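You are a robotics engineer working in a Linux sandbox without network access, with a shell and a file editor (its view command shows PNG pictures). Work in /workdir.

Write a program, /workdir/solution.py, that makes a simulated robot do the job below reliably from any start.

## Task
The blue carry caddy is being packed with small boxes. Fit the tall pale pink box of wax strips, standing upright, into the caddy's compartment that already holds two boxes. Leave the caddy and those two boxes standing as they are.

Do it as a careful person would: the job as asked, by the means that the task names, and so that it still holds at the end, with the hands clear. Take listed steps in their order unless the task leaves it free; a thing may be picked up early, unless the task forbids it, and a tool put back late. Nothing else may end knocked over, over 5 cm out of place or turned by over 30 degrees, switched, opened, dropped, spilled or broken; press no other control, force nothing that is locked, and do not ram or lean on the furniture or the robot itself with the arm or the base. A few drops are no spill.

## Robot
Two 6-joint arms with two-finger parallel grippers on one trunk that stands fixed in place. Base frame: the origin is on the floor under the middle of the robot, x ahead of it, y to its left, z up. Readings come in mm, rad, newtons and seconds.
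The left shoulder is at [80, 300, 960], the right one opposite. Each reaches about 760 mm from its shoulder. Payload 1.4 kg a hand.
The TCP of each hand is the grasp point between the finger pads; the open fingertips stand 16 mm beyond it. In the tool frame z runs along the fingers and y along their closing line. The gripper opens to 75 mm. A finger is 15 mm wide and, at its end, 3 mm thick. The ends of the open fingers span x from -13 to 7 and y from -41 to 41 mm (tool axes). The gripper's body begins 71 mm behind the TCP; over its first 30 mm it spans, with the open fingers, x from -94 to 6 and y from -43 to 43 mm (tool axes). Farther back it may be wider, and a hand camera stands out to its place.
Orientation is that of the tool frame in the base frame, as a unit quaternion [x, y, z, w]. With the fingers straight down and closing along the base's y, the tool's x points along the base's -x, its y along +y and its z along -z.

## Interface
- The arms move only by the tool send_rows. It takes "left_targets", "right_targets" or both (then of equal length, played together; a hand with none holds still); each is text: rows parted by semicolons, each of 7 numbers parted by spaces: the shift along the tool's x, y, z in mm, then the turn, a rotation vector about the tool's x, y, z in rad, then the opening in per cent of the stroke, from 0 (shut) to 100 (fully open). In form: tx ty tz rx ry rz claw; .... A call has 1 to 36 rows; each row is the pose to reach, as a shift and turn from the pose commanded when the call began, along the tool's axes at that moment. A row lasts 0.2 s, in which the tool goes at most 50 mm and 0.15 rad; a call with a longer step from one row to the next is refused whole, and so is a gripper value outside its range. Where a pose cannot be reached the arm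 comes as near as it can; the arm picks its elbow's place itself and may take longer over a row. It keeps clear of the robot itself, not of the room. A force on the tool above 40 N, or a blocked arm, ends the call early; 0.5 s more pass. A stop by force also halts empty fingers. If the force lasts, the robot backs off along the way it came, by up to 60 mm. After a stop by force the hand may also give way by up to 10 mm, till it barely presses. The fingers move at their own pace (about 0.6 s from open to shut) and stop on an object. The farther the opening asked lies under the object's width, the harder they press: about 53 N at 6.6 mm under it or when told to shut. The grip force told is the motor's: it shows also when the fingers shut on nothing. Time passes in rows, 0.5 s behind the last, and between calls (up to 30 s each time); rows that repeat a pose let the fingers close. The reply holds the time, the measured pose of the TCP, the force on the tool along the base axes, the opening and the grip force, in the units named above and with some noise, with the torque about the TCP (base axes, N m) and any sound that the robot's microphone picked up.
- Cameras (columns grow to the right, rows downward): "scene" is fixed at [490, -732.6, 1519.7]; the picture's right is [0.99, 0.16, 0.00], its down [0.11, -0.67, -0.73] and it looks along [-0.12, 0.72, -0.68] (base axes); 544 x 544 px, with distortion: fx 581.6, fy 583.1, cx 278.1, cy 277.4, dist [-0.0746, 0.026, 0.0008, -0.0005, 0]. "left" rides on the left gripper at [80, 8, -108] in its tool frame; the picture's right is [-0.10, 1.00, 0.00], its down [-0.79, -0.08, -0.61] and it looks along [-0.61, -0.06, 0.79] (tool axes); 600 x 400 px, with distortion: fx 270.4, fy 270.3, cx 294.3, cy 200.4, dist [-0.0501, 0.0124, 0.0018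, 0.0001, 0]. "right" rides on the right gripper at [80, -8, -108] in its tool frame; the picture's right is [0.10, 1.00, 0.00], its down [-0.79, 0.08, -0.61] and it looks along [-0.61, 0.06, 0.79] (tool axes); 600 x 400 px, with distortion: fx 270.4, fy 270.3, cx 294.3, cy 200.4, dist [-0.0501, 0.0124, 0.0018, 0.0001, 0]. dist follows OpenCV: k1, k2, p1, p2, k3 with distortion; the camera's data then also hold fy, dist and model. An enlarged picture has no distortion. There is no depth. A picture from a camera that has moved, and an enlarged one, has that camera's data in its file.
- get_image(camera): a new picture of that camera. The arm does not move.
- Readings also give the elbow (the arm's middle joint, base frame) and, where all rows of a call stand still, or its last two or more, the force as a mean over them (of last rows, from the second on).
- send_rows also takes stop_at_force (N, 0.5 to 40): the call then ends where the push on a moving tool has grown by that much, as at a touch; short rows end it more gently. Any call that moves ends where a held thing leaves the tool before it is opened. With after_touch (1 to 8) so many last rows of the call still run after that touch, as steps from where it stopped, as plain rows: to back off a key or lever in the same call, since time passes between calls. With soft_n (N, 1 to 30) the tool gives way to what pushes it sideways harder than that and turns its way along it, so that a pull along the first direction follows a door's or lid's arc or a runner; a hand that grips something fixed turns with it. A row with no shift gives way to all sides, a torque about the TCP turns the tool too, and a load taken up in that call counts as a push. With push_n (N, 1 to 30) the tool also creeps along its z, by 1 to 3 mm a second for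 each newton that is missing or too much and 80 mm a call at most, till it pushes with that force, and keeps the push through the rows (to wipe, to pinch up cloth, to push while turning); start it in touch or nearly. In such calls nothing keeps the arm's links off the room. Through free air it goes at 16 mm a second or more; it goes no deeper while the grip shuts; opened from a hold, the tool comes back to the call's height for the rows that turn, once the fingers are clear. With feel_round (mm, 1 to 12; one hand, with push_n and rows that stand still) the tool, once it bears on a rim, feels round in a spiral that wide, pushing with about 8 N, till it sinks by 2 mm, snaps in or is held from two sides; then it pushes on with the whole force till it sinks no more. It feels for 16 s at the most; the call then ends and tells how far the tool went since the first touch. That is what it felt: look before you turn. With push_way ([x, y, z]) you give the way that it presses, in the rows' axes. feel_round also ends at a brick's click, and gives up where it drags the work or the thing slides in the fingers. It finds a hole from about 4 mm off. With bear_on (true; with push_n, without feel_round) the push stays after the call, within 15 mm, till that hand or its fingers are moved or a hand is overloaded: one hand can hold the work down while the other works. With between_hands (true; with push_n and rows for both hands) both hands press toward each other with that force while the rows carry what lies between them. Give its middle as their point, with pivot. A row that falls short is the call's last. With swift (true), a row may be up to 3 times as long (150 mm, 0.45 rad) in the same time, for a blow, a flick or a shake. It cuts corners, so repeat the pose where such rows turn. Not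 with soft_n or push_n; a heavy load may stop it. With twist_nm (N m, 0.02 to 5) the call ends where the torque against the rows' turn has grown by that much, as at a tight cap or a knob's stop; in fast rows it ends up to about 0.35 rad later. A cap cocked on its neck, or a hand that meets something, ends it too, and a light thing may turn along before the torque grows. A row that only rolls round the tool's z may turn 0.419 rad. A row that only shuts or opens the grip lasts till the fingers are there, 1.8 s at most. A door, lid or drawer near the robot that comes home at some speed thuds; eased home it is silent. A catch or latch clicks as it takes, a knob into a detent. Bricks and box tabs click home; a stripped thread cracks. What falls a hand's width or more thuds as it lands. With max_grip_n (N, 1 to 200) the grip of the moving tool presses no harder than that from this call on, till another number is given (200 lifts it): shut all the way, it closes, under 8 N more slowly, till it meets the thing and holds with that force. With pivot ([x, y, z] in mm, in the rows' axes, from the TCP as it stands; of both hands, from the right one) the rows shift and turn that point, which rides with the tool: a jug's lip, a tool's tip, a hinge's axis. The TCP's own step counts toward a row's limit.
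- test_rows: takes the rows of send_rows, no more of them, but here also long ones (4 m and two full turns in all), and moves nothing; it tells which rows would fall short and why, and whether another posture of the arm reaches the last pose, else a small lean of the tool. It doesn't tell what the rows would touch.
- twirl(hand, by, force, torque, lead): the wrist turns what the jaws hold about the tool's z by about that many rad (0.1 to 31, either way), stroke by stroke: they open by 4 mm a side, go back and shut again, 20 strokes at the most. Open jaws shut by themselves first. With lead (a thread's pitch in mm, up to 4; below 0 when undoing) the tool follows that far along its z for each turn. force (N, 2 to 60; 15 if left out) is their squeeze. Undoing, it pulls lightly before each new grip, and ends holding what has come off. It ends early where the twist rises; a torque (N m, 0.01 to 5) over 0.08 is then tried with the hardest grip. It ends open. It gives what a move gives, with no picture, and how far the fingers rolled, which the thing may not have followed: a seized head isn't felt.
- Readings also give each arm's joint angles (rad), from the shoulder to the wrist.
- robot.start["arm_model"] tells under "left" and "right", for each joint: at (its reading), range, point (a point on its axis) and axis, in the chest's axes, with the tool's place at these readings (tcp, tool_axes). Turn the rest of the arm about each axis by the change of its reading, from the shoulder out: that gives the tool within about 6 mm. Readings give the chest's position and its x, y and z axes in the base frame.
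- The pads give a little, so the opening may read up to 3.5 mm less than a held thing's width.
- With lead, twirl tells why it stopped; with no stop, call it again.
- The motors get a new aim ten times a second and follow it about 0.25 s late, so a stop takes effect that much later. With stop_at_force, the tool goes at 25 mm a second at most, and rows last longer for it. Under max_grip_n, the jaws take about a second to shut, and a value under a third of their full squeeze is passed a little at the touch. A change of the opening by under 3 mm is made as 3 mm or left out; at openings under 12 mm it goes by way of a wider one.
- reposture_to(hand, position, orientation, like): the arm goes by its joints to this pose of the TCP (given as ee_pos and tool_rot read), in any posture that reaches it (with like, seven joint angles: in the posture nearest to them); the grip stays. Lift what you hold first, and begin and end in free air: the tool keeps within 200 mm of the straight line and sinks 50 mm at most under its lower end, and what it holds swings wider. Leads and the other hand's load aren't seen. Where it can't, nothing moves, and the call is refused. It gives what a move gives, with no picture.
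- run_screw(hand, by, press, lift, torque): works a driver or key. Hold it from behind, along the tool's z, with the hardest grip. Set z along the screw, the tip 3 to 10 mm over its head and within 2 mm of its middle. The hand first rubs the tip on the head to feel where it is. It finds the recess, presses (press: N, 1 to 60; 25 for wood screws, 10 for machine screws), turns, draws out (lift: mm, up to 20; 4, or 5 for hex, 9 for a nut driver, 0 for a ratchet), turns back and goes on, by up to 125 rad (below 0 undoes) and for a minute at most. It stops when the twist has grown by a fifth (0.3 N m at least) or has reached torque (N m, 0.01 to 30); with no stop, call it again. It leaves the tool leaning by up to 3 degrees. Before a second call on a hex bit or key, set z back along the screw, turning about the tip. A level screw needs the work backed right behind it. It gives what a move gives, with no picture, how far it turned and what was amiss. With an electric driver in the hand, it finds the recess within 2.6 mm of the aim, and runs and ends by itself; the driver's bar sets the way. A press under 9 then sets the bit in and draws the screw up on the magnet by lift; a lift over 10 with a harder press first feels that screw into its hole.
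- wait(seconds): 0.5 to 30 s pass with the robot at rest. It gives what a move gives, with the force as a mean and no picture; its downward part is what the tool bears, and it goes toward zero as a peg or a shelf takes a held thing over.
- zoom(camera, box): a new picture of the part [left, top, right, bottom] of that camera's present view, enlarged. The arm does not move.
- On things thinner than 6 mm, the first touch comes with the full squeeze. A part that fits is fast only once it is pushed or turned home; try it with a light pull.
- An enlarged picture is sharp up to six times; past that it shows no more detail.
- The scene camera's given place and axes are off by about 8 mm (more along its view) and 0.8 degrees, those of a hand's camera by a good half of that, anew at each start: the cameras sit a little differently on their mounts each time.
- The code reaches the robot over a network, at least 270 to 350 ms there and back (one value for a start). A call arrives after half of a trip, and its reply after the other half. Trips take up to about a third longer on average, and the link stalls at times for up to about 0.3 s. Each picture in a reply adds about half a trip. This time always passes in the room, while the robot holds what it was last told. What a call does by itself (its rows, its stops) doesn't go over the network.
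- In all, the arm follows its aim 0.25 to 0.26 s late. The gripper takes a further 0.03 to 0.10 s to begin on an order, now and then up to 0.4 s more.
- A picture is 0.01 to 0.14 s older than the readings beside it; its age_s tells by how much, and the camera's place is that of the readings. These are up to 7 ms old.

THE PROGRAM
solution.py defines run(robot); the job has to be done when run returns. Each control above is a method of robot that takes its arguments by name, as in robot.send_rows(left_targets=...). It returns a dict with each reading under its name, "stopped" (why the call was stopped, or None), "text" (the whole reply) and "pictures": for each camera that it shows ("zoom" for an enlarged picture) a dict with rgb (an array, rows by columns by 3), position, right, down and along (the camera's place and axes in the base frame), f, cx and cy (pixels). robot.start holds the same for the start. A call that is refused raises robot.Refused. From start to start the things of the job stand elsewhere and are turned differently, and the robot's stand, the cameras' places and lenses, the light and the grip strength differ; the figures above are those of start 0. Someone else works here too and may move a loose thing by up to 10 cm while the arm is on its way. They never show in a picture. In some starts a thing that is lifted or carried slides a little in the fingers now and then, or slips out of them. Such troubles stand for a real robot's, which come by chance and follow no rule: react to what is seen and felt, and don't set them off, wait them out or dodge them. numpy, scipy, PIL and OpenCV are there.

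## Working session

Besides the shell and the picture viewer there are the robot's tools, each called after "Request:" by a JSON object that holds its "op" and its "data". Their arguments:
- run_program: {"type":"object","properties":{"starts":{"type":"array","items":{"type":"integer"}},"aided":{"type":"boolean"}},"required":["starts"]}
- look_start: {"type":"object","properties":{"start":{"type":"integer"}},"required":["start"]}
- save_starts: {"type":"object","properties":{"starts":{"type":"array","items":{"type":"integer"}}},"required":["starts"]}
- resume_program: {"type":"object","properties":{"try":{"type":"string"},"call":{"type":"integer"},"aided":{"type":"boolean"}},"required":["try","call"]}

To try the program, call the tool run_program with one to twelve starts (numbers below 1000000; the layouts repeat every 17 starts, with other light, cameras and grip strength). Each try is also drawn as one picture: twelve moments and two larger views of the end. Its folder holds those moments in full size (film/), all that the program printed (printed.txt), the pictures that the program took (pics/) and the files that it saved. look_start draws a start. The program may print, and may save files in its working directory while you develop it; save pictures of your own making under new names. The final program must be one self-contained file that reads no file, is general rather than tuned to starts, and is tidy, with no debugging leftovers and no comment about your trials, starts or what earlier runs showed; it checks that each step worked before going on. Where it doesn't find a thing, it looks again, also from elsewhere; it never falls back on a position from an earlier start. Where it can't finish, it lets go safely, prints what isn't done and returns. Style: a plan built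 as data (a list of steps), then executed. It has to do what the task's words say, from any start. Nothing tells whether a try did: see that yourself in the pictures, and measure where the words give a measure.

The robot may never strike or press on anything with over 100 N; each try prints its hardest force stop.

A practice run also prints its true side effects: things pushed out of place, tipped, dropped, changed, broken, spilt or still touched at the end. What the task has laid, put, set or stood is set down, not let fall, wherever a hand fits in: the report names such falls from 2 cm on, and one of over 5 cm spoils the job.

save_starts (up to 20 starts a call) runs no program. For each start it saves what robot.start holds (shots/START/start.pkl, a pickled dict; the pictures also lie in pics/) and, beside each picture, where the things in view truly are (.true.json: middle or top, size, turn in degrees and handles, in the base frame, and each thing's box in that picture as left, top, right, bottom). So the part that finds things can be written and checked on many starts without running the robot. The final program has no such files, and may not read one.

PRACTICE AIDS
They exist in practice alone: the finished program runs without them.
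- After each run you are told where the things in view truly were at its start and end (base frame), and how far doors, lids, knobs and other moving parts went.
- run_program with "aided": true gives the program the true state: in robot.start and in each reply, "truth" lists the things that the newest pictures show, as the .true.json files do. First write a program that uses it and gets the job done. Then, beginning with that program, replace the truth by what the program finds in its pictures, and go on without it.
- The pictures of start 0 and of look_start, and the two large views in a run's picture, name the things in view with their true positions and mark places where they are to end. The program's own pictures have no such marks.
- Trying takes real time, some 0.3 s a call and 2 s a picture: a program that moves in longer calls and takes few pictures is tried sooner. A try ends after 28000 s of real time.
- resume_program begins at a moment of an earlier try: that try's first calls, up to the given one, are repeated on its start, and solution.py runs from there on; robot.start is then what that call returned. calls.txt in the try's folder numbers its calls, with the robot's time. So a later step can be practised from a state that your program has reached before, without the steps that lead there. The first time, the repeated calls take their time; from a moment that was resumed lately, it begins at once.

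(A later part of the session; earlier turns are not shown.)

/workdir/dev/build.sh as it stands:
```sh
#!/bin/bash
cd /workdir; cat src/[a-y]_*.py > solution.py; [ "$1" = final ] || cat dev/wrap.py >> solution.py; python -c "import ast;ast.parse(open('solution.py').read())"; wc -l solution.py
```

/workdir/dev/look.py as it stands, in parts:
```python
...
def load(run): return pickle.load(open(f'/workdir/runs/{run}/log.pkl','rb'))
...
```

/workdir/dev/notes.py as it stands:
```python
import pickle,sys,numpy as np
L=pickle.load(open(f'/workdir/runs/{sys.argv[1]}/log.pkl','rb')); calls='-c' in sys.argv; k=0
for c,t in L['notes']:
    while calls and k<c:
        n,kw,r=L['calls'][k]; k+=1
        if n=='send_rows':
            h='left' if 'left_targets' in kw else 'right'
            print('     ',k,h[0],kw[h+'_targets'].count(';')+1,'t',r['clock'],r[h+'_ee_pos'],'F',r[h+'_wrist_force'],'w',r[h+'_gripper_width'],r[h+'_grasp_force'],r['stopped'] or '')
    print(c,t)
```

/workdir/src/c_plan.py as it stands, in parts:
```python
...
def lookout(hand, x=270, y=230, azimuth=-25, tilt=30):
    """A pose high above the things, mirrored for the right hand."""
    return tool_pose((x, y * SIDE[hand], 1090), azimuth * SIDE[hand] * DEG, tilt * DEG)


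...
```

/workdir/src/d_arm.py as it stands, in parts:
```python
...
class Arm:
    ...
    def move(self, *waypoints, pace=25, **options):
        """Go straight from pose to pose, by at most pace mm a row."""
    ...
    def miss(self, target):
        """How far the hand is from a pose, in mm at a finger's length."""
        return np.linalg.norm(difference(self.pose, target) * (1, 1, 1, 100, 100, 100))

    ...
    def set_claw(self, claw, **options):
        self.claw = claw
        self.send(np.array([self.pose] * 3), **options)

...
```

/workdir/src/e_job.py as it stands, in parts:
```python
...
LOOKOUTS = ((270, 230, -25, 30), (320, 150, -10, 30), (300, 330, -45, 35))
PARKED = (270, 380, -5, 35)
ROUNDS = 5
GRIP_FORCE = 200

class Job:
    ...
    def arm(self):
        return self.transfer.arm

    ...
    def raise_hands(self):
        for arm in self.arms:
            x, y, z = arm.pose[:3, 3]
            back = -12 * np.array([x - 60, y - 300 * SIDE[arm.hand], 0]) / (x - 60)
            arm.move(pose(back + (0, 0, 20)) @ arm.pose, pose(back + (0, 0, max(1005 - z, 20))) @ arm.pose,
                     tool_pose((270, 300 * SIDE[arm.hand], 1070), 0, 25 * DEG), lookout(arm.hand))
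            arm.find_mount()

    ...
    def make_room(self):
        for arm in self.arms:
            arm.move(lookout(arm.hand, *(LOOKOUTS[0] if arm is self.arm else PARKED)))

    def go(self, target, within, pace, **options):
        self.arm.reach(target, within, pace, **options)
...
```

View /workdir/pics/m.png

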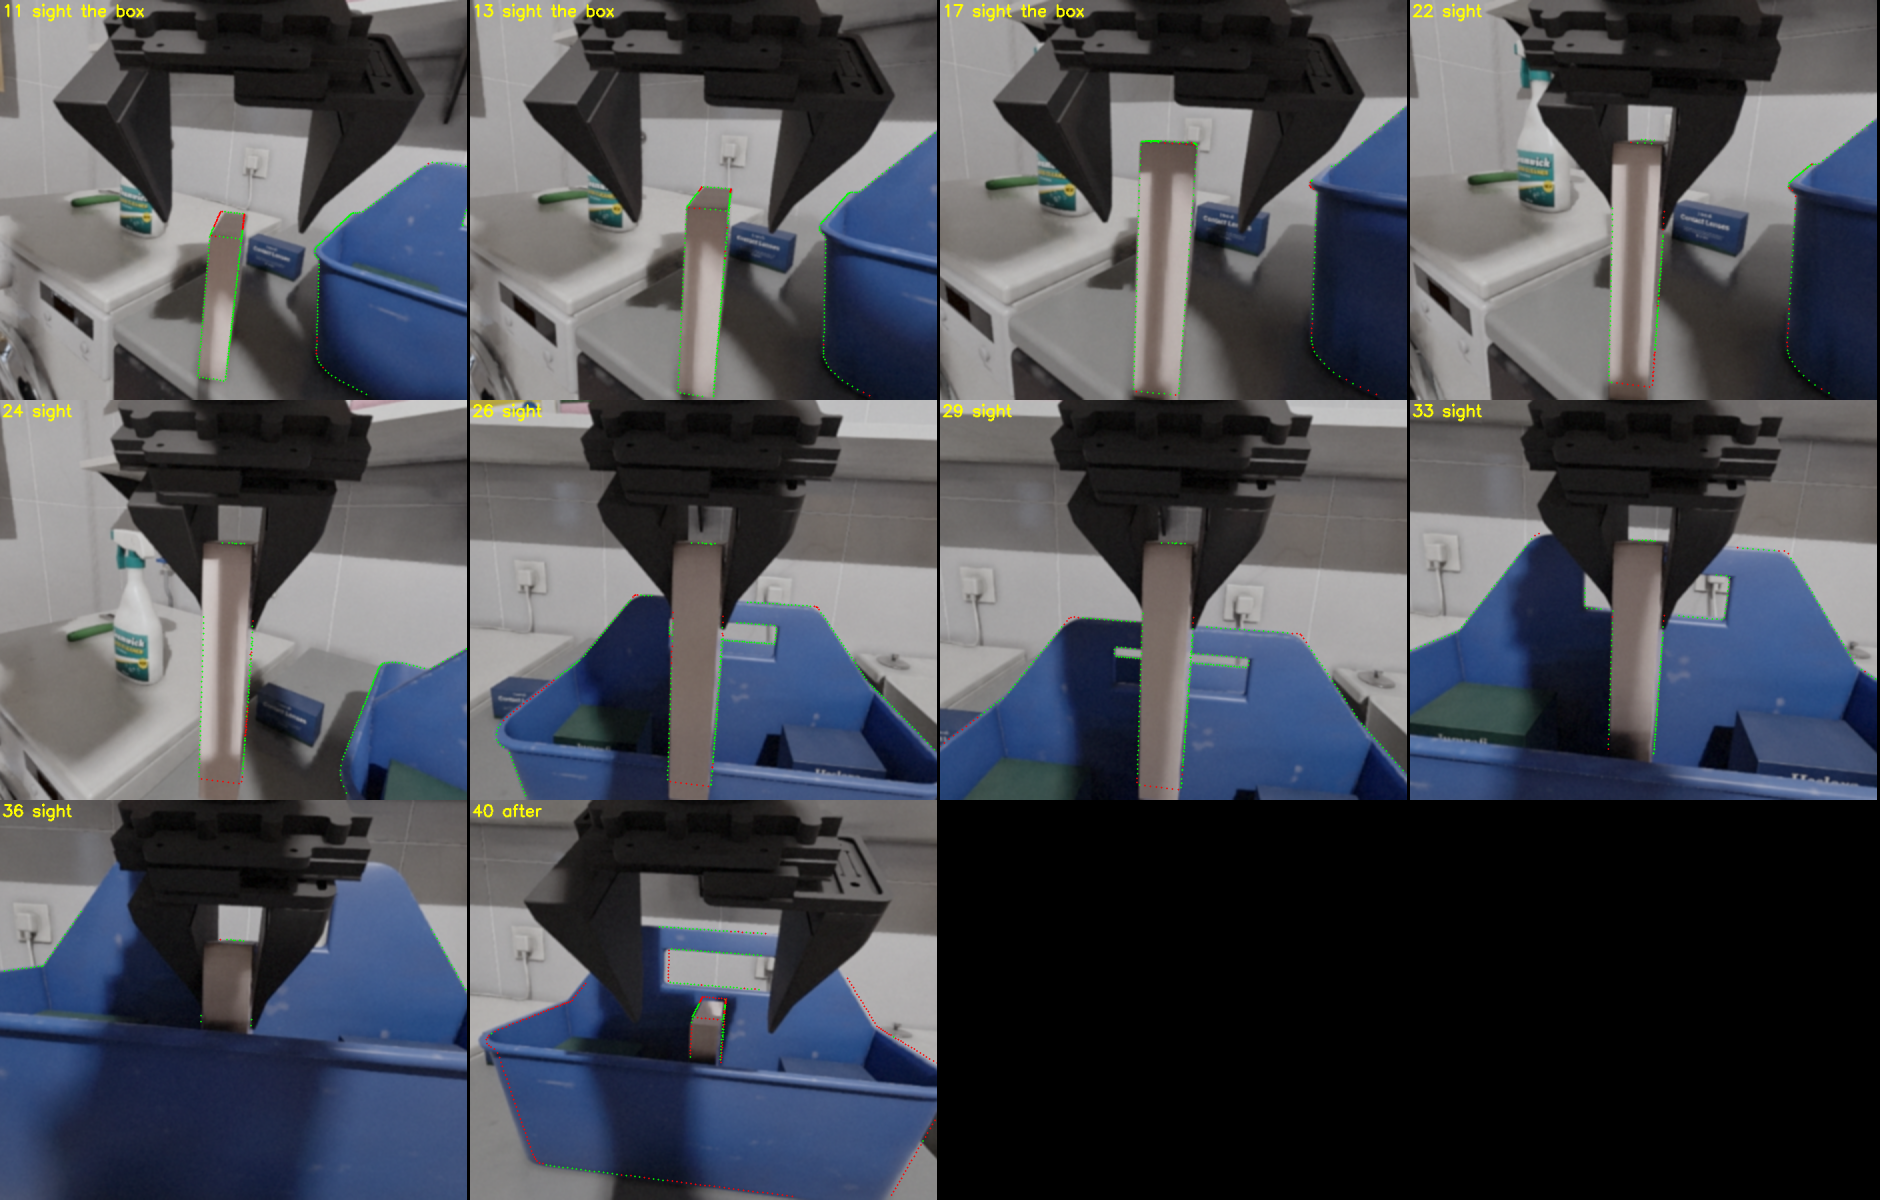

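```bash
cd /workdir; sed -i 's/^GRIP_FORCE = 200/GRIP_FORCE = 14/' src/e_job.py; dev/build.sh
```

```text
937 solution.py
```

Request:
{"op": "run_program", "data": {"starts": [2,5,10,14], "aided": true}}

```text
start 2: the program ran to its end; ended at 78 s after 42 calls; force stops 0; side effects: none; picture: runs/007_start2/film.png
truly, at the start (base frame, mm): wax strips box middle [411.0, 75.0, 917.0], turned 26.0 degrees; caddy top [503.0, -170.0, 854.0], turned -90.0 degrees; washing machine start button middle [382.0, 275.0, 760.0], slid to -0.0 (shut 0.0, open 2.0); tumble dryer power button middle [362.0, -260.0, 760.0], slid to -0.0 (shut 0.0, open 2.0); washing machine power button middle [382.0, 380.0, 760.0], slid to -0.0 (shut 0.0, open 2.0); tumble dryer start button middle [362.0, -365.0, 760.0], slid to -0.0 (shut 0.0, open 2.0); cotton buds box middle [503.0, -280.0, 896.0], turned -90.0 degrees; spray bottle middle [570.0, 400.0, 985.0], turned -90.0 degrees; tumble dryer program dial middle [354.0, -105.0, 776.0], turned to 0.0 degrees (shut 0.0, open 315.0); tumble dryer water tank middle [436.0, 78.0, 768.0], slid to 0.0 (shut 0.0, open 200.0); washing machine program dial middle [374.0, 535.0, 776.0], turned to 0.0 degrees (shut 0.0, open 315.0); carry caddy middle [562.0, -170.0, 955.0], turned -90.0 degrees; contact lenses box middle [615.0, 110.0, 875.0], turned -90.0 degrees; cotton buds box middle [503.0, -60.0, 896.0], turned -90.0 degrees; squeegee middle [650.0, 650.0, 862.0], turned -90.0 degrees
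truly, at the end (base frame, mm): wax strips box middle [509.0, -165.0, 921.0], turned 0.0 degrees; caddy top [504.0, -170.0, 854.0], turned -90.0 degrees; cotton buds box middle [504.0, -280.0, 896.0], turned -90.0 degrees; tumble dryer power button middle [362.0, -260.0, 760.0], slid to -0.0 (shut 0.0, open 2.0); tumble dryer program dial middle [354.0, -105.0, 776.0], turned to 0.0 degrees (shut 0.0, open 315.0); cotton buds box middle [504.0, -60.0, 896.0], turned -90.0 degrees; carry caddy middle [562.0, -170.0, 955.0], turned -90.0 degrees; washing machine start button middle [382.0, 275.0, 760.0], slid to -0.0 (shut 0.0, open 2.0); spray bottle trigger middle [570.0, 437.0, 1075.0], turned to -0.0 degrees (shut 0.0, open 20.0); tumble dryer start button middle [362.0, -365.0, 760.0], slid to -0.0 (shut 0.0, open 2.0); spray bottle middle [570.0, 400.0, 985.0], turned -90.0 degrees; washing machine power button middle [382.0, 380.0, 760.0], slid to -0.0 (shut 0.0, open 2.0); tumble dryer water tank middle [436.0, 78.0, 768.0], slid to 0.0 (shut 0.0, open 200.0); contact lenses box middle [615.0, 110.0, 875.0], turned -90.0 degrees; washing machine program dial middle [374.0, 535.0, 776.0], turned to 0.0 degrees (shut 0.0, open 315.0)
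truly, parts that move: washing machine start button slides from 0 (shut) to 2 (open) mm: -0 at the start, -0 to -0 on the way, -0 at the end; tumble dryer power button slides from 0 (shut) to 2 (open) mm: -0 at the start, -0 to -0 on the way, -0 at the end; washing machine power button slides from 0 (shut) to 2 (open) mm: -0 at the start, -0 to -0 on the way, -0 at the end; tumble dryer start button slides from 0 (shut) to 2 (open) mm: -0 at the start, -0 to -0 on the way, -0 at the end; tumble dryer program dial turns from 0 (shut) to 315 (open) degrees: 0 at the start, 0 to 0 on the way, 0 at the end; tumble dryer water tank slides from 0 (shut) to 200 (open) mm: 0 at the start, 0 to 0 on the way, 0 at the end; washing machine program dial turns from 0 (shut) to 315 (open) degrees: 0 at the start, 0 to 0 on the way, 0 at the end; spray bottle trigger turns from 0 (shut) to 20 (open) degrees: -0 at the start, -0 to -0 on the way, -0 at the end

start 5: the program ran to its end; ended at 153 s after 79 calls; force stops 0; side effects: none; picture: runs/007_start5/film.png
truly, at the start (base frame, mm): wax strips box middle [540.0, 151.0, 917.0], turned -160.0 degrees; caddy top [625.0, -170.0, 854.0], turned -90.0 degrees; washing machine start button middle [332.0, 275.0, 760.0], slid to -0.0 (shut 0.0, open 2.0); washing machine power button middle [332.0, 380.0, 760.0], slid to -0.0 (shut 0.0, open 2.0); spray bottle middle [520.0, 400.0, 985.0], turned -90.0 degrees; cotton buds box middle [625.0, -280.0, 896.0], turned -90.0 degrees; tumble dryer program dial middle [304.0, -105.0, 776.0], turned to 0.0 degrees (shut 0.0, open 315.0); tumble dryer water tank middle [386.0, 78.0, 768.0], slid to 0.0 (shut 0.0, open 200.0); carry caddy middle [684.0,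 -170.0, 955.0], turned -90.0 degrees; cotton buds box middle [625.0, -60.0, 896.0], turned -90.0 degrees; contact lenses box middle [737.0, 110.0, 875.0], turned -90.0 degrees; squeegee middle [600.0, 650.0, 862.0], turned -90.0 degrees; washing machine soap drawer middle [415.0, 716.0, 770.0], slid to 0.0 (shut 0.0, open 200.0)
truly, at the end (base frame, mm): wax strips box middle [623.0, -167.0, 921.0], turned -150.0 degrees; caddy top [623.0, -170.0, 854.0], turned -90.0 degrees; spray bottle trigger middle [520.0, 437.0, 1075.0], turned to -0.0 degrees (shut 0.0, open 20.0); tumble dryer power button middle [312.0, -260.0, 760.0], slid to -0.0 (shut 0.0, open 2.0); spray bottle middle [520.0, 400.0, 985.0], turned -90.0 degrees; tumble dryer program dial middle [304.0, -105.0, 776.0], turned to 0.0 degrees (shut 0.0, open 315.0); washing machine start button middle [332.0, 275.0, 760.0], slid to -0.0 (shut 0.0, open 2.0); tumble dryer start button middle [312.0, -365.0, 760.0], slid to -0.0 (shut 0.0, open 2.0); washing machine power button middle [332.0, 380.0, 760.0], slid to -0.0 (shut 0.0, open 2.0); tumble dryer water tank middle [386.0, 78.0, 768.0], slid to 0.0 (shut 0.0, open 200.0); cotton buds box middle [624.0, -281.0, 896.0], turned -90.0 degrees; washing machine program dial middle [324.0, 535.0, 776.0], turned to 0.0 degrees (shut 0.0, open 315.0); cotton buds box middle [623.0, -60.0, 896.0], turned -90.0 degrees
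truly, parts that move: washing machine start button slides from 0 (shut) to 2 (open) mm: -0 at the start, -0 to -0 on the way, -0 at the end; washing machine power button slides from 0 (shut) to 2 (open) mm: -0 at the start, -0 to -0 on the way, -0 at the end; tumble dryer program dial turns from 0 (shut) to 315 (open) degrees: 0 at the start, 0 to 0 on the way, 0 at the end; tumble dryer water tank slides from 0 (shut) to 200 (open) mm: 0 at the start, 0 to 0 on the way, 0 at the end; washing machine soap drawer slides from 0 (shut) to 200 (open) mm: 0 at the start, 0 to 0 on the way, 0 at the end; tumble dryer power button slides from 0 (shut) to 2 (open) mm: -0 at the start, -0 to -0 on the way, -0 at the end; tumble dryer start button slides from 0 (shut) to 2 (open) mm: -0 at the start, -0 to -0 on the way, -0 at the end; spray bottle trigger turns from 0 (shut) to 20 (open) degrees: -0 at the start, -0 to -0 on the way, -0 at the end

start 10: the program ran to its end; ended at 131 s after 70 calls; force stops 0; side effects: none; picture: runs/007_start10/film.png
truly, at the start (base frame, mm): wax strips box middle [360.0, 231.0, 917.0], turned -69.0 degrees; caddy top [435.0, -70.0, 854.0], turned -90.0 degrees; washing machine start button middle [332.0, 375.0, 760.0], slid to -0.0 (shut 0.0, open 2.0); tumble dryer water tank middle [386.0, 178.0, 768.0], slid to 0.0 (shut 0.0, open 200.0); contact lenses box middle [547.0, 210.0, 875.0], turned -90.0 degrees; tumble dryer start button middle [312.0, -265.0, 760.0], slid to -0.0 (shut 0.0, open 2.0); washing machine power button middle [332.0, 480.0, 760.0], slid to -0.0 (shut 0.0, open 2.0); cotton buds box middle [435.0, -180.0, 896.0], turned -90.0 degrees; spray bottle middle [520.0, 500.0, 985.0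], turned -90.0 degrees; cotton buds box middle [435.0, 40.0, 896.0], turned -90.0 degrees; tumble dryer power button middle [312.0, -160.0, 760.0], slid to -0.0 (shut 0.0, open 2.0); spray bottle trigger middle [520.0, 537.0, 1075.0], turned to -0.0 degrees (shut 0.0, open 20.0); tumble dryer program dial middle [304.0, -5.0, 776.0], turned to 0.0 degrees (shut 0.0, open 315.0); carry caddy middle [494.0, -70.0, 955.0], turned -90.0 degrees; washing machine program dial middle [324.0, 635.0, 776.0], turned to 0.0 degrees (shut 0.0, open 315.0)
truly, at the end (base frame, mm): wax strips box middle [437.0, -74.0, 921.0], turned 0.0 degrees; cotton buds box middle [436.0, -180.0, 896.0], turned -90.0 degrees; cotton buds box middle [436.0, 40.0, 896.0], turned -90.0 degrees; carry caddy middle [494.0, -70.0, 955.0], turned -90.0 degrees; tumble dryer start button middle [312.0, -265.0, 760.0], slid to -0.0 (shut 0.0, open 2.0); tumble dryer power button middle [312.0, -160.0, 760.0], slid to -0.0 (shut 0.0, open 2.0); tumble dryer water tank middle [386.0, 178.0, 768.0], slid to 0.0 (shut 0.0, open 200.0); contact lenses box middle [547.0, 210.0, 875.0], turned -90.0 degrees; washing machine start button middle [332.0, 375.0, 760.0], slid to -0.0 (shut 0.0, open 2.0); tumble dryer program dial middle [304.0, -5.0, 776.0], turned to 0.0 degrees (shut 0.0, open 315.0); spray bottle middle [520.0, 500.0, 985.0], turned -90.0 degrees; spray bottle trigger middle [520.0, 537.0, 1075.0], turned to -0.0 degrees (shut 0.0, open 20.0); washing machine power button middle [332.0, 480.0, 760.0], slid to -0.0 (shut 0.0, open 2.0)
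truly, parts that move: washing machine start button slides from 0 (shut) to 2 (open) mm: -0 at the start, -0 to -0 on the way, -0 at the end; tumble dryer water tank slides from 0 (shut) to 200 (open) mm: 0 at the start, 0 to 0 on the way, 0 at the end; tumble dryer start button slides from 0 (shut) to 2 (open) mm: -0 at the start, -0 to -0 on the way, -0 at the end; washing machine power button slides from 0 (shut) to 2 (open) mm: -0 at the start, -0 to -0 on the way, -0 at the end; tumble dryer power button slides from 0 (shut) to 2 (open) mm: -0 at the start, -0 to -0 on the way, -0 at the end; spray bottle trigger turns from 0 (shut) to 20 (open) degrees: -0 at the start, -0 to -0 on the way, -0 at the end; tumble dryer program dial turns from 0 (shut) to 315 (open) degrees: 0 at the start, 0 to 0 on the way, 0 at the end; washing machine program dial turns from 0 (shut) to 315 (open) degrees: 0 at the start, 0 to 0 on the way, 0 at the end

start 14: the program ran to its end; ended at 78 s after 43 calls; force stops 0; side effects: none; picture: runs/007_start14/film.png
truly, at the start (base frame, mm): wax strips box middle [415.0, 255.0, 917.0], turned 148.0 degrees; caddy top [414.0, -70.0, 854.0], turned -90.0 degrees; washing machine start button middle [332.0, 375.0, 760.0], slid to -0.0 (shut 0.0, open 2.0); washing machine power button middle [332.0, 480.0, 760.0], slid to -0.0 (shut 0.0, open 2.0); spray bottle middle [520.0, 500.0, 985.0], turned -90.0 degrees; tumble dryer start button middle [312.0, -265.0, 760.0], slid to -0.0 (shut 0.0, open 2.0); cotton buds box middle [414.0, -180.0, 896.0], turned -90.0 degrees; contact lenses box middle [526.0, 210.0, 875.0], turned -90.0 degrees; tumble dryer water tank middle [386.0, 178.0, 768.0], slid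 to 0.0 (shut 0.0, open 200.0); washing machine program dial middle [324.0, 635.0, 776.0], turned to 0.0 degrees (shut 0.0, open 315.0); spray bottle trigger middle [520.0, 537.0, 1075.0], turned to -0.0 degrees (shut 0.0, open 20.0); tumble dryer power button middle [312.0, -160.0, 760.0], slid to -0.0 (shut 0.0, open 2.0); carry caddy middle [473.0, -70.0, 955.0], turned -90.0 degrees; cotton buds box middle [414.0, 40.0, 896.0], turned -90.0 degrees; squeegee middle [600.0, 750.0, 862.0], turned -90.0 degrees; tumble dryer program dial middle [304.0, -5.0, 776.0], turned to 0.0 degrees (shut 0.0, open 315.0)
truly, at the end (base frame, mm): wax strips box middle [418.0, -71.0, 921.0], turned 160.0 degrees; cotton buds box middle [415.0, -180.0, 896.0], turned -90.0 degrees; cotton buds box middle [414.0, 40.0, 896.0], turned -90.0 degrees; carry caddy middle [473.0, -70.0, 955.0], turned -90.0 degrees; tumble dryer start button middle [312.0, -265.0, 760.0], slid to -0.0 (shut 0.0, open 2.0); tumble dryer power button middle [312.0, -160.0, 760.0], slid to -0.0 (shut 0.0, open 2.0); contact lenses box middle [526.0, 210.0, 875.0], turned -90.0 degrees; tumble dryer water tank middle [386.0, 178.0, 768.0], slid to 0.0 (shut 0.0, open 200.0); washing machine start button middle [332.0, 375.0, 760.0], slid to -0.0 (shut 0.0, open 2.0); tumble dryer program dial middle [304.0, -5.0, 776.0], turned to 0.0 degrees (shut 0.0, open 315.0); spray bottle middle [520.0, 500.0, 985.0], turned -90.0 degrees; spray bottle trigger middle [520.0, 537.0, 1075.0], turned to -0.0 degrees (shut 0.0, open 20.0); washing machine power button middle [332.0, 480.0, 760.0], slid to -0.0 (shut 0.0, open 2.0)
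truly, parts that move: washing machine start button slides from 0 (shut) to 2 (open) mm: -0 at the start, -0 to -0 on the way, -0 at the end; washing machine power button slides from 0 (shut) to 2 (open) mm: -0 at the start, -0 to -0 on the way, -0 at the end; tumble dryer start button slides from 0 (shut) to 2 (open) mm: -0 at the start, -0 to -0 on the way, -0 at the end; tumble dryer water tank slides from 0 (shut) to 200 (open) mm: 0 at the start, 0 to 0 on the way, 0 at the end; washing machine program dial turns from 0 (shut) to 315 (open) degrees: 0 at the start, 0 to 0 on the way, 0 at the end; spray bottle trigger turns from 0 (shut) to 20 (open) degrees: -0 at the start, -0 to -0 on the way, -0 at the end; tumble dryer power button slides from 0 (shut) to 2 (open) mm: -0 at the start, -0 to -0 on the way, -0 at the end; tumble dryer program dial turns from 0 (shut) to 315 (open) degrees: 0 at the start, 0 to 0 on the way, 0 at the end
```

```bash
cd /workdir; for s in 2 5 10 14; do echo == $s; python dev/notes.py 007_start$s | grep -v -e '-- ' | cut -c1-150; done; python dev/notes.py 007_start5 -c | grep -E '^ ' | tail -22 | cut -c1-110
```

```text
== 2
7 caddy 0.87
7 box 0.98 (0.34 0.41 0.24)
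7 slot ((138.37 -57.00 [ 108. -110.]) (24.94 57.00 [94. 14.]))
7 plan 0.87 1.17 True
11 sight box 0.47 (0.71 164) (0.94 177) [-2.5  5.1 -0.   0.   0.   2.8] [ 3.7 -4.3 -3.2 -1.7 -1.6  0.3]
13 sight box 0.53 (0.94 232) (0.85 134) [ 0.7 -1.9 -0.   0.   0.  -2.5] [-2.7  0.6 -0.7 -0.   0.1 -0.1]
15 sight box 0.46 (0.96 219) (0.65 125) [ 1.5  0.8 -0.   0.   0.  -0.6] [-0.7 -0.4 -0.8  0.2 -0.3 -0.2]
19 load (0.98 87) [-1.7 -0.1  1.   0.1 -0.6 -0.1]
19 caddy (0.69 125) [-3.1 -0.1  0.   0.  -0.  -0.2] [ 0.8  0.  -0.6 -0.1  0.4  0.4]
21 load (0.97 86) [ 0.9 -0.1 -0.9  0.   0.  -0.1]
21 caddy (0.96 91) [-1.9 -0.3  0.   0.   0.   0.1] [ 0.5  0.1 -2.5 -0.2 -0.3  0.1]
23 load (0.99 81) [ 2.5  0.1  1.   0.3  3.4 -0.3]
23 caddy (0.85 198) [ 2.3 -4.6 -0.  -0.   0.  -0.1] [-0.6  1.2  3.   1.  -0.9  0.3]
26 load (0.97 81) [ 1.2 -0.2 -1.1 -0.2  0.1  0.1]
26 caddy (0.83 171) [ 0.2 -0.4  0.  -0.  -0.  -0.2] [-0.1  0.1  0.3  0.3  0.6  0.2]
30 load (0.92 82) [-0.4  0.   0.4 -0.  -0.   0. ]
30 caddy (0.90 126) [1.2 0.9 0.  0.  0.  0.5] [-0.3 -0.2 -2.  -0.3 -0.6 -0.4]
33 load (0.43 82) [ 0.2 -0.1 -1.3  0.  -0.4 -0. ]
33 caddy (0.98 72) [ 0.5 -2.1 -0.   0.  -0.   0.1] [-0.1  0.5  1.7 -0.1  0.7 -0. ]
34 down [ 1.1  3.  -1.3  0.  -0.6  0.2]
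== 5
7 caddy 0.94
7 box 0.91 (0.40 0.12 0.39)
7 slot ((115.66 -57.00 [ 108. -108.]) (-37.84 57.00 [118.   4.]))
7 plan 0.48 0.38 False
11 sight box 0.28 (0.98 135) (0.42 80) [ 1.7  1.5 -0.   0.   0.  -0.7] [-1.1 -0.9  1.6  0.3  0.9  0.2]
14 sight box 0.32 (0.96 59) (0.41 72) [ 1.2 -0.4  0.  -0.  -0.  -0.3] [ 0.4  1.2 -0.3 -0.   0.   0.2]
18 sight box 0.36 (0.98 77) (0.39 101) [-1.8  2.  -0.   0.   0.  -0.2] [ 0.5  0.8 -0.5 -0.4  1.2 -0.5]
23 load (0.95 53) [-2.2 -0.3  0.7 -0.   0.2 -0. ]
23 caddy (0.38 91) [-0.2  0.5  0.   0.   0.   0.3] [ 0.  -0.1 -1.  -0.1  0.  -0.2]
25 load (0.99 53) [ 0.1 -0.  -0.  -0.  -0.4  0. ]
25 caddy (0.35 51) [-0.7 -0.4  0.  -0.  -0.   0.3] [ 0.2  0.1  0.5  0.1 -0.1 -0.1]
27 load (0.97 52) [ 0.5  0.1 -0.5  0.   0.5 -0. ]
27 caddy (0.00 0) [0. 0. 0. 0. 0. 0.] [0. 0. 0. 0. 0. 0.]
30 load (0.97 53) [-0.  -0.   0.   0.   0.2 -0. ]
30 caddy (0.00 0) [0. 0. 0. 0. 0. 0.] [0. 0. 0. 0. 0. 0.]
31 down [ 3.5  3.8 -1.2  0.4 -1.   0.4]
38 caddy 0.87
38 box 1.03 (0.45 0.13 0.45)
38 slot ((121.52 -57.00 [ 108. -110.]) (-38.08 57.00 [118. -62.]))
38 plan 0.41 0.71 True
42 sight box 0.27 (0.93 108) (0.92 58) [ 4.9  9.2  0.   0.  -0.  -0.1] [ 0.5 -1.9  3.2 -0.4  0.1 -0.6]
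45 sight box 0.29 (0.95 118) (0.46 33) [-1.5 -3.5 -0.   0.   0.  -2.7] [-0.2  0.5 -1.2 -0.2  0.4 -0.1]
48 sight box 0.36 (0.97 72) (0.00 0) [-0.6 -0.3  0.   0.   0.   0.4] [ 0.3  0.1 -1.2 -0.3 -0.2 -0.1]
53 load (0.98 53) [-3.5 -0.2 -1.6 -0.  -0.8 -0. ]
53 caddy (0.00 0) [0. 0. 0. 0. 0. 0.] [0. 0. 0. 0. 0. 0.]
55 load (0.98 53) [-2.  -0.   1.5 -0.2  0.1  0.4]
55 caddy (0.00 0) [0. 0. 0. 0. 0. 0.] [0. 0. 0. 0. 0. 0.]
58 load (0.99 51) [ 1.2 -0.2 -0.8  0.1  0.3 -0.3]
58 caddy (0.95 163) [-0.9 -1.5 -0.   0.  -0.  -0.8] [ 0.2  0.4  2.1  0.  -0.2  0.6]
61 load (0.99 53) [ 4.2 -0.   0.8  0.2 -0.  -0.3]
61 caddy (0.89 151) [-0.8  2.8  0.  -0.   0.  -0.1] [ 0.2 -0.7 -0.4  0.1 -0.1 -0. ]
67 load (0.99 53) [-0.3 -0.   0.3  0.   0.8 -0.1]
67 caddy (0.83 147) [-1.2 -1.1  0.   0.  -0.  -0.4] [ 0.3  0.3  0.8 -0.4  0.1  0.3]
70 load (0.09 53) [ 0.  -0.   0.1 -0.   0.   0. ]
70 caddy (0.87 93) [ 0.8  0.2  0.  -0.   0.  -0.1] [-0.2 -0.1  0.5  0.1 -1.   0.1]
71 down [ 2.8  0.8  2.6  0.4 -2.3  0.2]
== 10
7 caddy 0.87
7 box 1.30 (0.44 0.41 0.45)
7 slot ((149.32 -57.00 [ 110. -110.]) (10.47 57.00 [ 114. -100.]))
7 plan 0.21 0.21 False
11 sight box 0.53 (0.98 164) (0.60 109) [ 1.9  1.7 -0.   0.  -0.   0.3] [-0.8 -1.   2.4 -1.2  1.2 -0.2]
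14 sight box 0.53 (0.97 164) (0.54 81) [ 1.3 -5.2  0.  -0.  -0.   0.2] [ 0.9 -1.4  1.5  1.   0.3  0.3]
18 sight box 0.51 (0.95 148) (0.50 41) [ 0.1 -0.3  0.  -0.  -0.   0.2] [ 0.6 -1.3 -3.2  0.5  0.1  0. ]
23 load (0.96 108) [ 0.4  0.3  2.5 -0.3  0.6  0.2]
23 caddy (0.97 46) [ 0.4 -0.8  0.   0.  -0.   0.5] [-0.1  0.2 -0.4 -0.6  0.2 -0.4]
25 load (0.90 110) [ 1.2  0.  -0.5 -0.1  0.5 -0. ]
25 caddy (0.92 82) [ 1.7 -3.1  0.   0.   0.   0.3] [-0.4  0.8  0.6 -0.4 -0.3 -0.2]
27 load (0.90 112) [ 1.  -0.2 -1.   0.1  0.2  0. ]
27 caddy (0.69 131) [-0.2 -0.7  0.  -0.   0.  -0.8] [ 0.   0.2 -0.9  0.7 -0.6  0.6]
29 load (0.94 112) [ 0.1 -0.  -0.5  0.  -0.1 -0.1]
29 caddy (0.82 104) [-0.9  2.8  0.  -0.  -0.  -0. ] [ 0.2 -0.7 -0.1  0.5 -0.  -0. ]
30 down [ 1.4 -3.6 -1.9  0.3 -0.6  0.3]
37 caddy 0.88
37 box 1.24 (0.37 0.42 0.44)
37 slot ((169.52 -57.00 [ 110. -108.]) (10.92 57.00 [  84. -118.]))
37 plan 0.89 1.19 True
41 sight box 0.35 (0.98 115) (0.92 320) [-3.9  4.7  0.  -0.  -0.   0.7] [ 0.5 -1.5 -1.4 -1.9  0.5 -0.3]
43 sight box 0.34 (0.96 125) (0.88 263) [ 0.1 -2.  -0.   0.  -0.  -1.2] [-0.7  1.   0.1  0.5  0.1  0.4]
45 sight box 0.32 (0.96 75) (0.77 260) [ 1.4 -1.9 -0.  -0.   0.   0.1] [ 0.4  0.2 -0.3  0.2  0.4  0. ]
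48 load (0.97 57) [-1.8 -0.  -0.7 -0.2 -0.7  0.2]
48 caddy (0.74 261) [-0.4  0.3  0.   0.  -0.   0.2] [ 0.1 -0.1 -1.3 -0.2  0.4 -0.1]
50 load (0.99 55) [ 0.6  0.1  0.7 -0.1  2.4  0.1]
50 caddy (0.89 311) [ 1.1 -0.7  0.  -0.   0.  -0.2] [-0.3  0.2  0.8  0.2 -0.6  0. ]
52 load (0.97 55) [-0.9 -0.1  0.5  0.1 -0.7 -0.1]
52 caddy (0.84 169) [-3.  -1.6  0.  -0.   0.   0.9] [ 0.7  0.4 -2.2  3.2 -0.8 -0.5]
54 load (0.94 55) [-0.4 -0.1  0.2 -0.  -0.4  0. ]
54 caddy (0.83 157) [ 1.8  1.8  0.  -0.   0.  -0. ] [-0.5 -0.4 -0.5 -0.1  0.1 -0. ]
59 load (0.97 55) [ 2.4  0.1  0.7  0.   0.1 -0. ]
59 caddy (0.95 140) [-2.4 -0.6  0.   0.   0.  -0.6] [ 0.6  0.2 -0.5 -0.1 -0.3  0.4]
61 load (0.24 57) [ 2.9  0.2  1.5  0.  -0.9  0. ]
61 caddy (0.99 78) [ 1.1 -0.6  0.   0.  -0.   0.2] [-0.3  0.2 -1.6 -0.1  0.5 -0.1]
62 down [ 3.3 -2.2 -1.3 -1.3 -2.1 -0.1]
== 14
7 caddy 0.85
7 box 1.09 (0.41 0.24 0.44)
7 slot ((208.55 -57.00 [ 110. -108.]) (28.98 57.00 [114.  22.]))
7 plan 0.71 1.01 True
11 sight box 0.42 (0.96 125) (0.83 370) [ 0.5  2.3 -0.  -0.   0.   0.8] [ 0.1 -1.2  0.2 -1.6 -0.2 -0.3]
13 sight box 0.39 (0.96 134) (0.71 288) [ 0.3 -0.8 -0.  -0.   0.  -0.3] [-0.   1.8 -1.1  0.5  0.2  0.1]
15 sight box 0.45 (0.97 80) (0.71 163) [ 0.6 -0.8  0.  -0.  -0.   0.2] [-0.2  0.2 -0.2  0.3  0.1  0. ]
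19 load (0.97 63) [-2.5 -0.5  0.9 -0.3 -0.1  0.2]
19 caddy (0.72 238) [-0.4  0.7  0.   0.   0.   0. ] [ 0.1 -0.2 -2.5 -0.4  0.2  0. ]
21 load (0.97 63) [ 0.3  0.3 -0.3  0.3  0.  -0.3]
21 caddy (0.88 253) [ 1.7 -0.1 -0.  -0.   0.  -0.2] [-0.4  0.   2.1  0.2 -0.2 -0.1]
23 load (0.99 63) [ 0.5 -0.1 -0.4 -0.2 -0.   0.2]
23 caddy (0.84 193) [-0.5 -2.4  0.  -0.   0.  -0.6] [ 0.1  0.6 -5.3  3.3 -1.   0.5]
26 load (0.97 61) [ 0.  -0.1  0.5 -0.1  0.6  0.1]
26 caddy (0.78 162) [-2.4 -0.1  0.   0.  -0.   1.3] [ 0.6  0.  -0.1 -0.2  0.7 -0.8]
31 load (0.98 61) [ 0.1  0.1  0.1  0.   0.2 -0. ]
31 caddy (0.90 119) [-1.9 -1.8  0.  -0.  -0.  -0.1] [ 0.5  0.5 -0.5  0.3  0.1  0.1]
34 load (0.23 63) [ 0.8  0.2 -1.  -0.  -0.4  0. ]
34 caddy (0.98 86) [-2.1 -2.1 -0.  -0.  -0.   0.3] [ 0.5  0.5  0.9  0.4 -0.1 -0.1]
35 down [ 2.8  1.1  1.6 -0.9 -1.5 -0.4]
      47 r 2 t 99.7 [550.6, 103.4, 955.0] F [-5.1, -4.0, -0.1] w 75.0 0.0 
      49 r 2 t 102.4 [550.6, 103.4, 955.2] F [-2.6, -2.5, 0.3] w 75.0 0.1 
      50 r 2 t 103.7 [550.1, 103.4, 955.3] F [-0.1, 0.3, 0.6] w 75.0 0.1 
      51 r 2 t 105.0 [549.4, 103.2, 953.8] F [1.3, 1.1, 0.8] w 75.0 0.1 
      52 r 3 t 109.8 [548.2, 102.2, 950.3] F [1.2, 0.9, 1.0] w 24.4 12.9 
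      54 r 11 t 113.7 [548.3, 101.7, 1085.0] F [-3.5, -3.7, -2.4] w 24.4 12.8 
      56 r 17 t 118.6 [570.1, -202.5, 1081.2] F [4.4, 0.1, 0.2] w 24.4 12.7 
      57 r 2 t 119.9 [565.8, -204.4, 1090.4] F [5.0, 1.1, 1.8] w 24.4 13.2 
      59 r 6 t 122.6 [612.7, -177.1, 1098.2] F [-5.7, -1.3, -2.9] w 24.4 13.3 
      60 r 2 t 123.8 [619.3, -175.3, 1087.1] F [-5.6, -0.5, -3.8] w 24.4 12.7 
      62 r 3 t 126.0 [618.8, -171.4, 1078.9] F [-0.8, -1.0, -0.2] w 24.4 13.3 
      63 r 2 t 127.3 [618.8, -169.8, 1070.1] F [5.4, 1.0, 1.6] w 24.4 12.8 
      64 r 2 t 128.6 [617.4, -170.3, 1069.4] F [-1.0, 0.1, -3.5] w 24.4 13.2 
      65 r 6 t 130.7 [618.6, -169.5, 1032.6] F [5.5, 0.0, 0.5] w 24.4 13.0 
      66 r 2 t 132.0 [617.9, -170.9, 1028.7] F [3.8, 0.1, 0.9] w 24.4 13.0 
      68 r 8 t 135.2 [615.7, -171.0, 975.1] F [1.4, 0.6, 1.6] w 24.4 12.8 
      69 r 2 t 136.4 [615.5, -171.6, 967.1] F [0.0, 0.5, 2.3] w 24.4 13.2 
      71 r 8 t 139.6 [617.5, -171.1, 956.5] F [-0.5, -0.1, 2.3] w 24.4 13.4 
      72 r 3 t 141.4 [618.5, -171.0, 954.7] F [-1.6, -0.2, 0.5] w 75.0 0.1 
      73 r 9 t 144.2 [549.9, -208.6, 1019.5] F [4.3, 0.7, 1.0] w 75.0 0.0 
      75 l 7 t 147.2 [272.5, 236.2, 1094.1] F [-0.2, 1.0, -2.9] w 75.0 0.0 
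      76 r 13 t 150.6 [261.3, -234.1, 1082.3] F [-0.9, -1.3, -2.7] w 75.0 0.1 
```

```bash
cd /workdir/dev; python look.py 007_start5
```

```text
(no output)
```

View /workdir/pics/m.png

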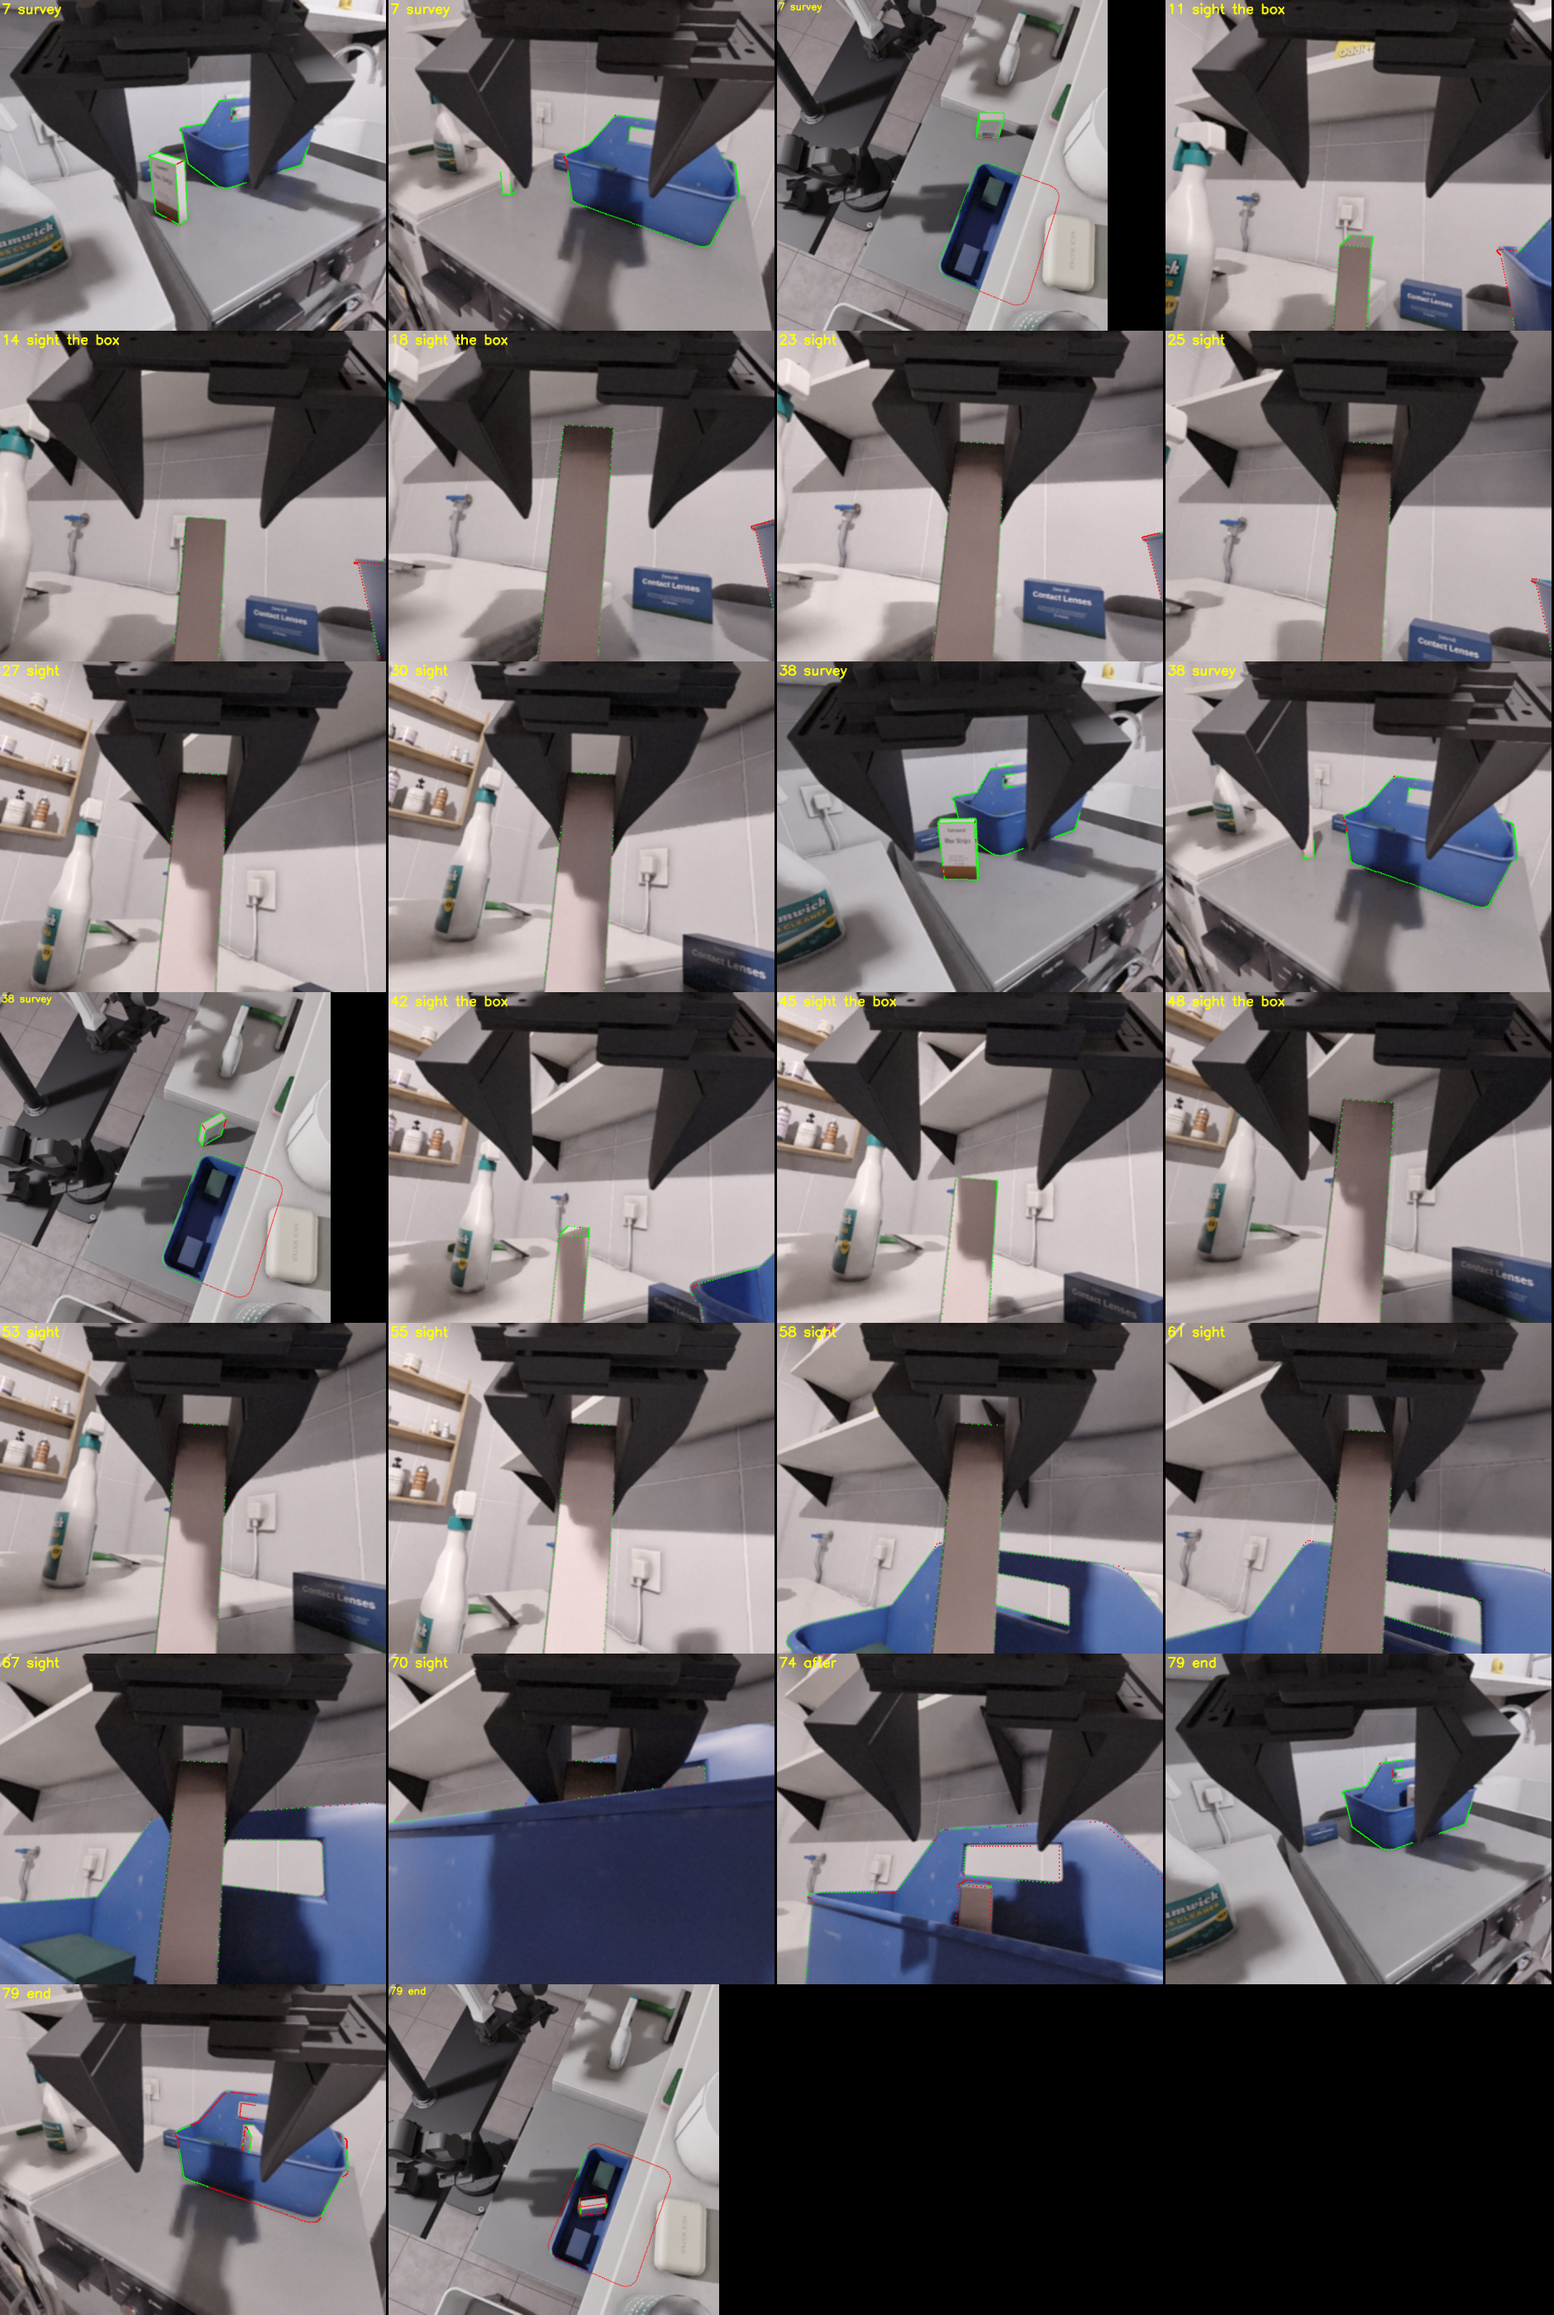

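```bash
cd /workdir; python - <<'E'
p='src/e_job.py'; s=open(p).read()
s=s.replace('''        for arm in self.arms:
            if arm.miss(lookout(arm.hand, *spot)) > 20:
                arm.move(lookout(arm.hand, *spot))
''','''        for arm in self.arms:
            arm.move(lookout(arm.hand, *spot))
            arm.set_claw(10)
''')
s=s.replace('''            arm.move(lookout(arm.hand, *(LOOKOUTS[0] if arm is self.arm else PARKED)))
''','''            arm.move(lookout(arm.hand, *(LOOKOUTS[0] if arm is self.arm else PARKED)))
        self.arm.set_claw(100)
''')
open(p,'w').write(s)
E
dev/build.sh
cat > dev/summ.py <<'E'
import pickle,sys,glob,numpy as np,re
for d in sorted(glob.glob(f'/workdir/runs/{sys.argv[1]}_*'),key=lambda s:int(s.split('start')[1])):
    L=pickle.load(open(d+'/log.pkl','rb')); N=[t for c,t in L['notes']]
    f=lambda k,i=0:[re.findall(r'-?\d+\.\d+',t[len(k):])[i] for t in N if t.startswith(k)]
    tr=[]
    for k,(n,kw,r) in enumerate(L['calls']):
        for t in r.get('truth') or []:
            if t['name'] in('wax strips box','carry caddy'):
                v=(t['name'][0],)+tuple(int(x) for x in t['centre'])+(int(t['yaw']),)
                old=[o for _,o in tr if o[0]==v[0]]
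                if not old or max(abs(a-b) for a,b in zip(old[-1][1:],v[1:]))>3: tr.append((k+1,v))
    print(d.split('/')[-1],'plan',f('plan'),'box',f('box'),'sight',f('sight box'),'stops',[(k+1,r['stopped']) for k,(n,kw,r) in enumerate(L['calls']) if r.get('stopped')])
    if '-t' in sys.argv: print('    ',' '.join('%d:%s'%(k,','.join(map(str,v))) for k,v in tr))
E
```

```text
938 solution.py
```

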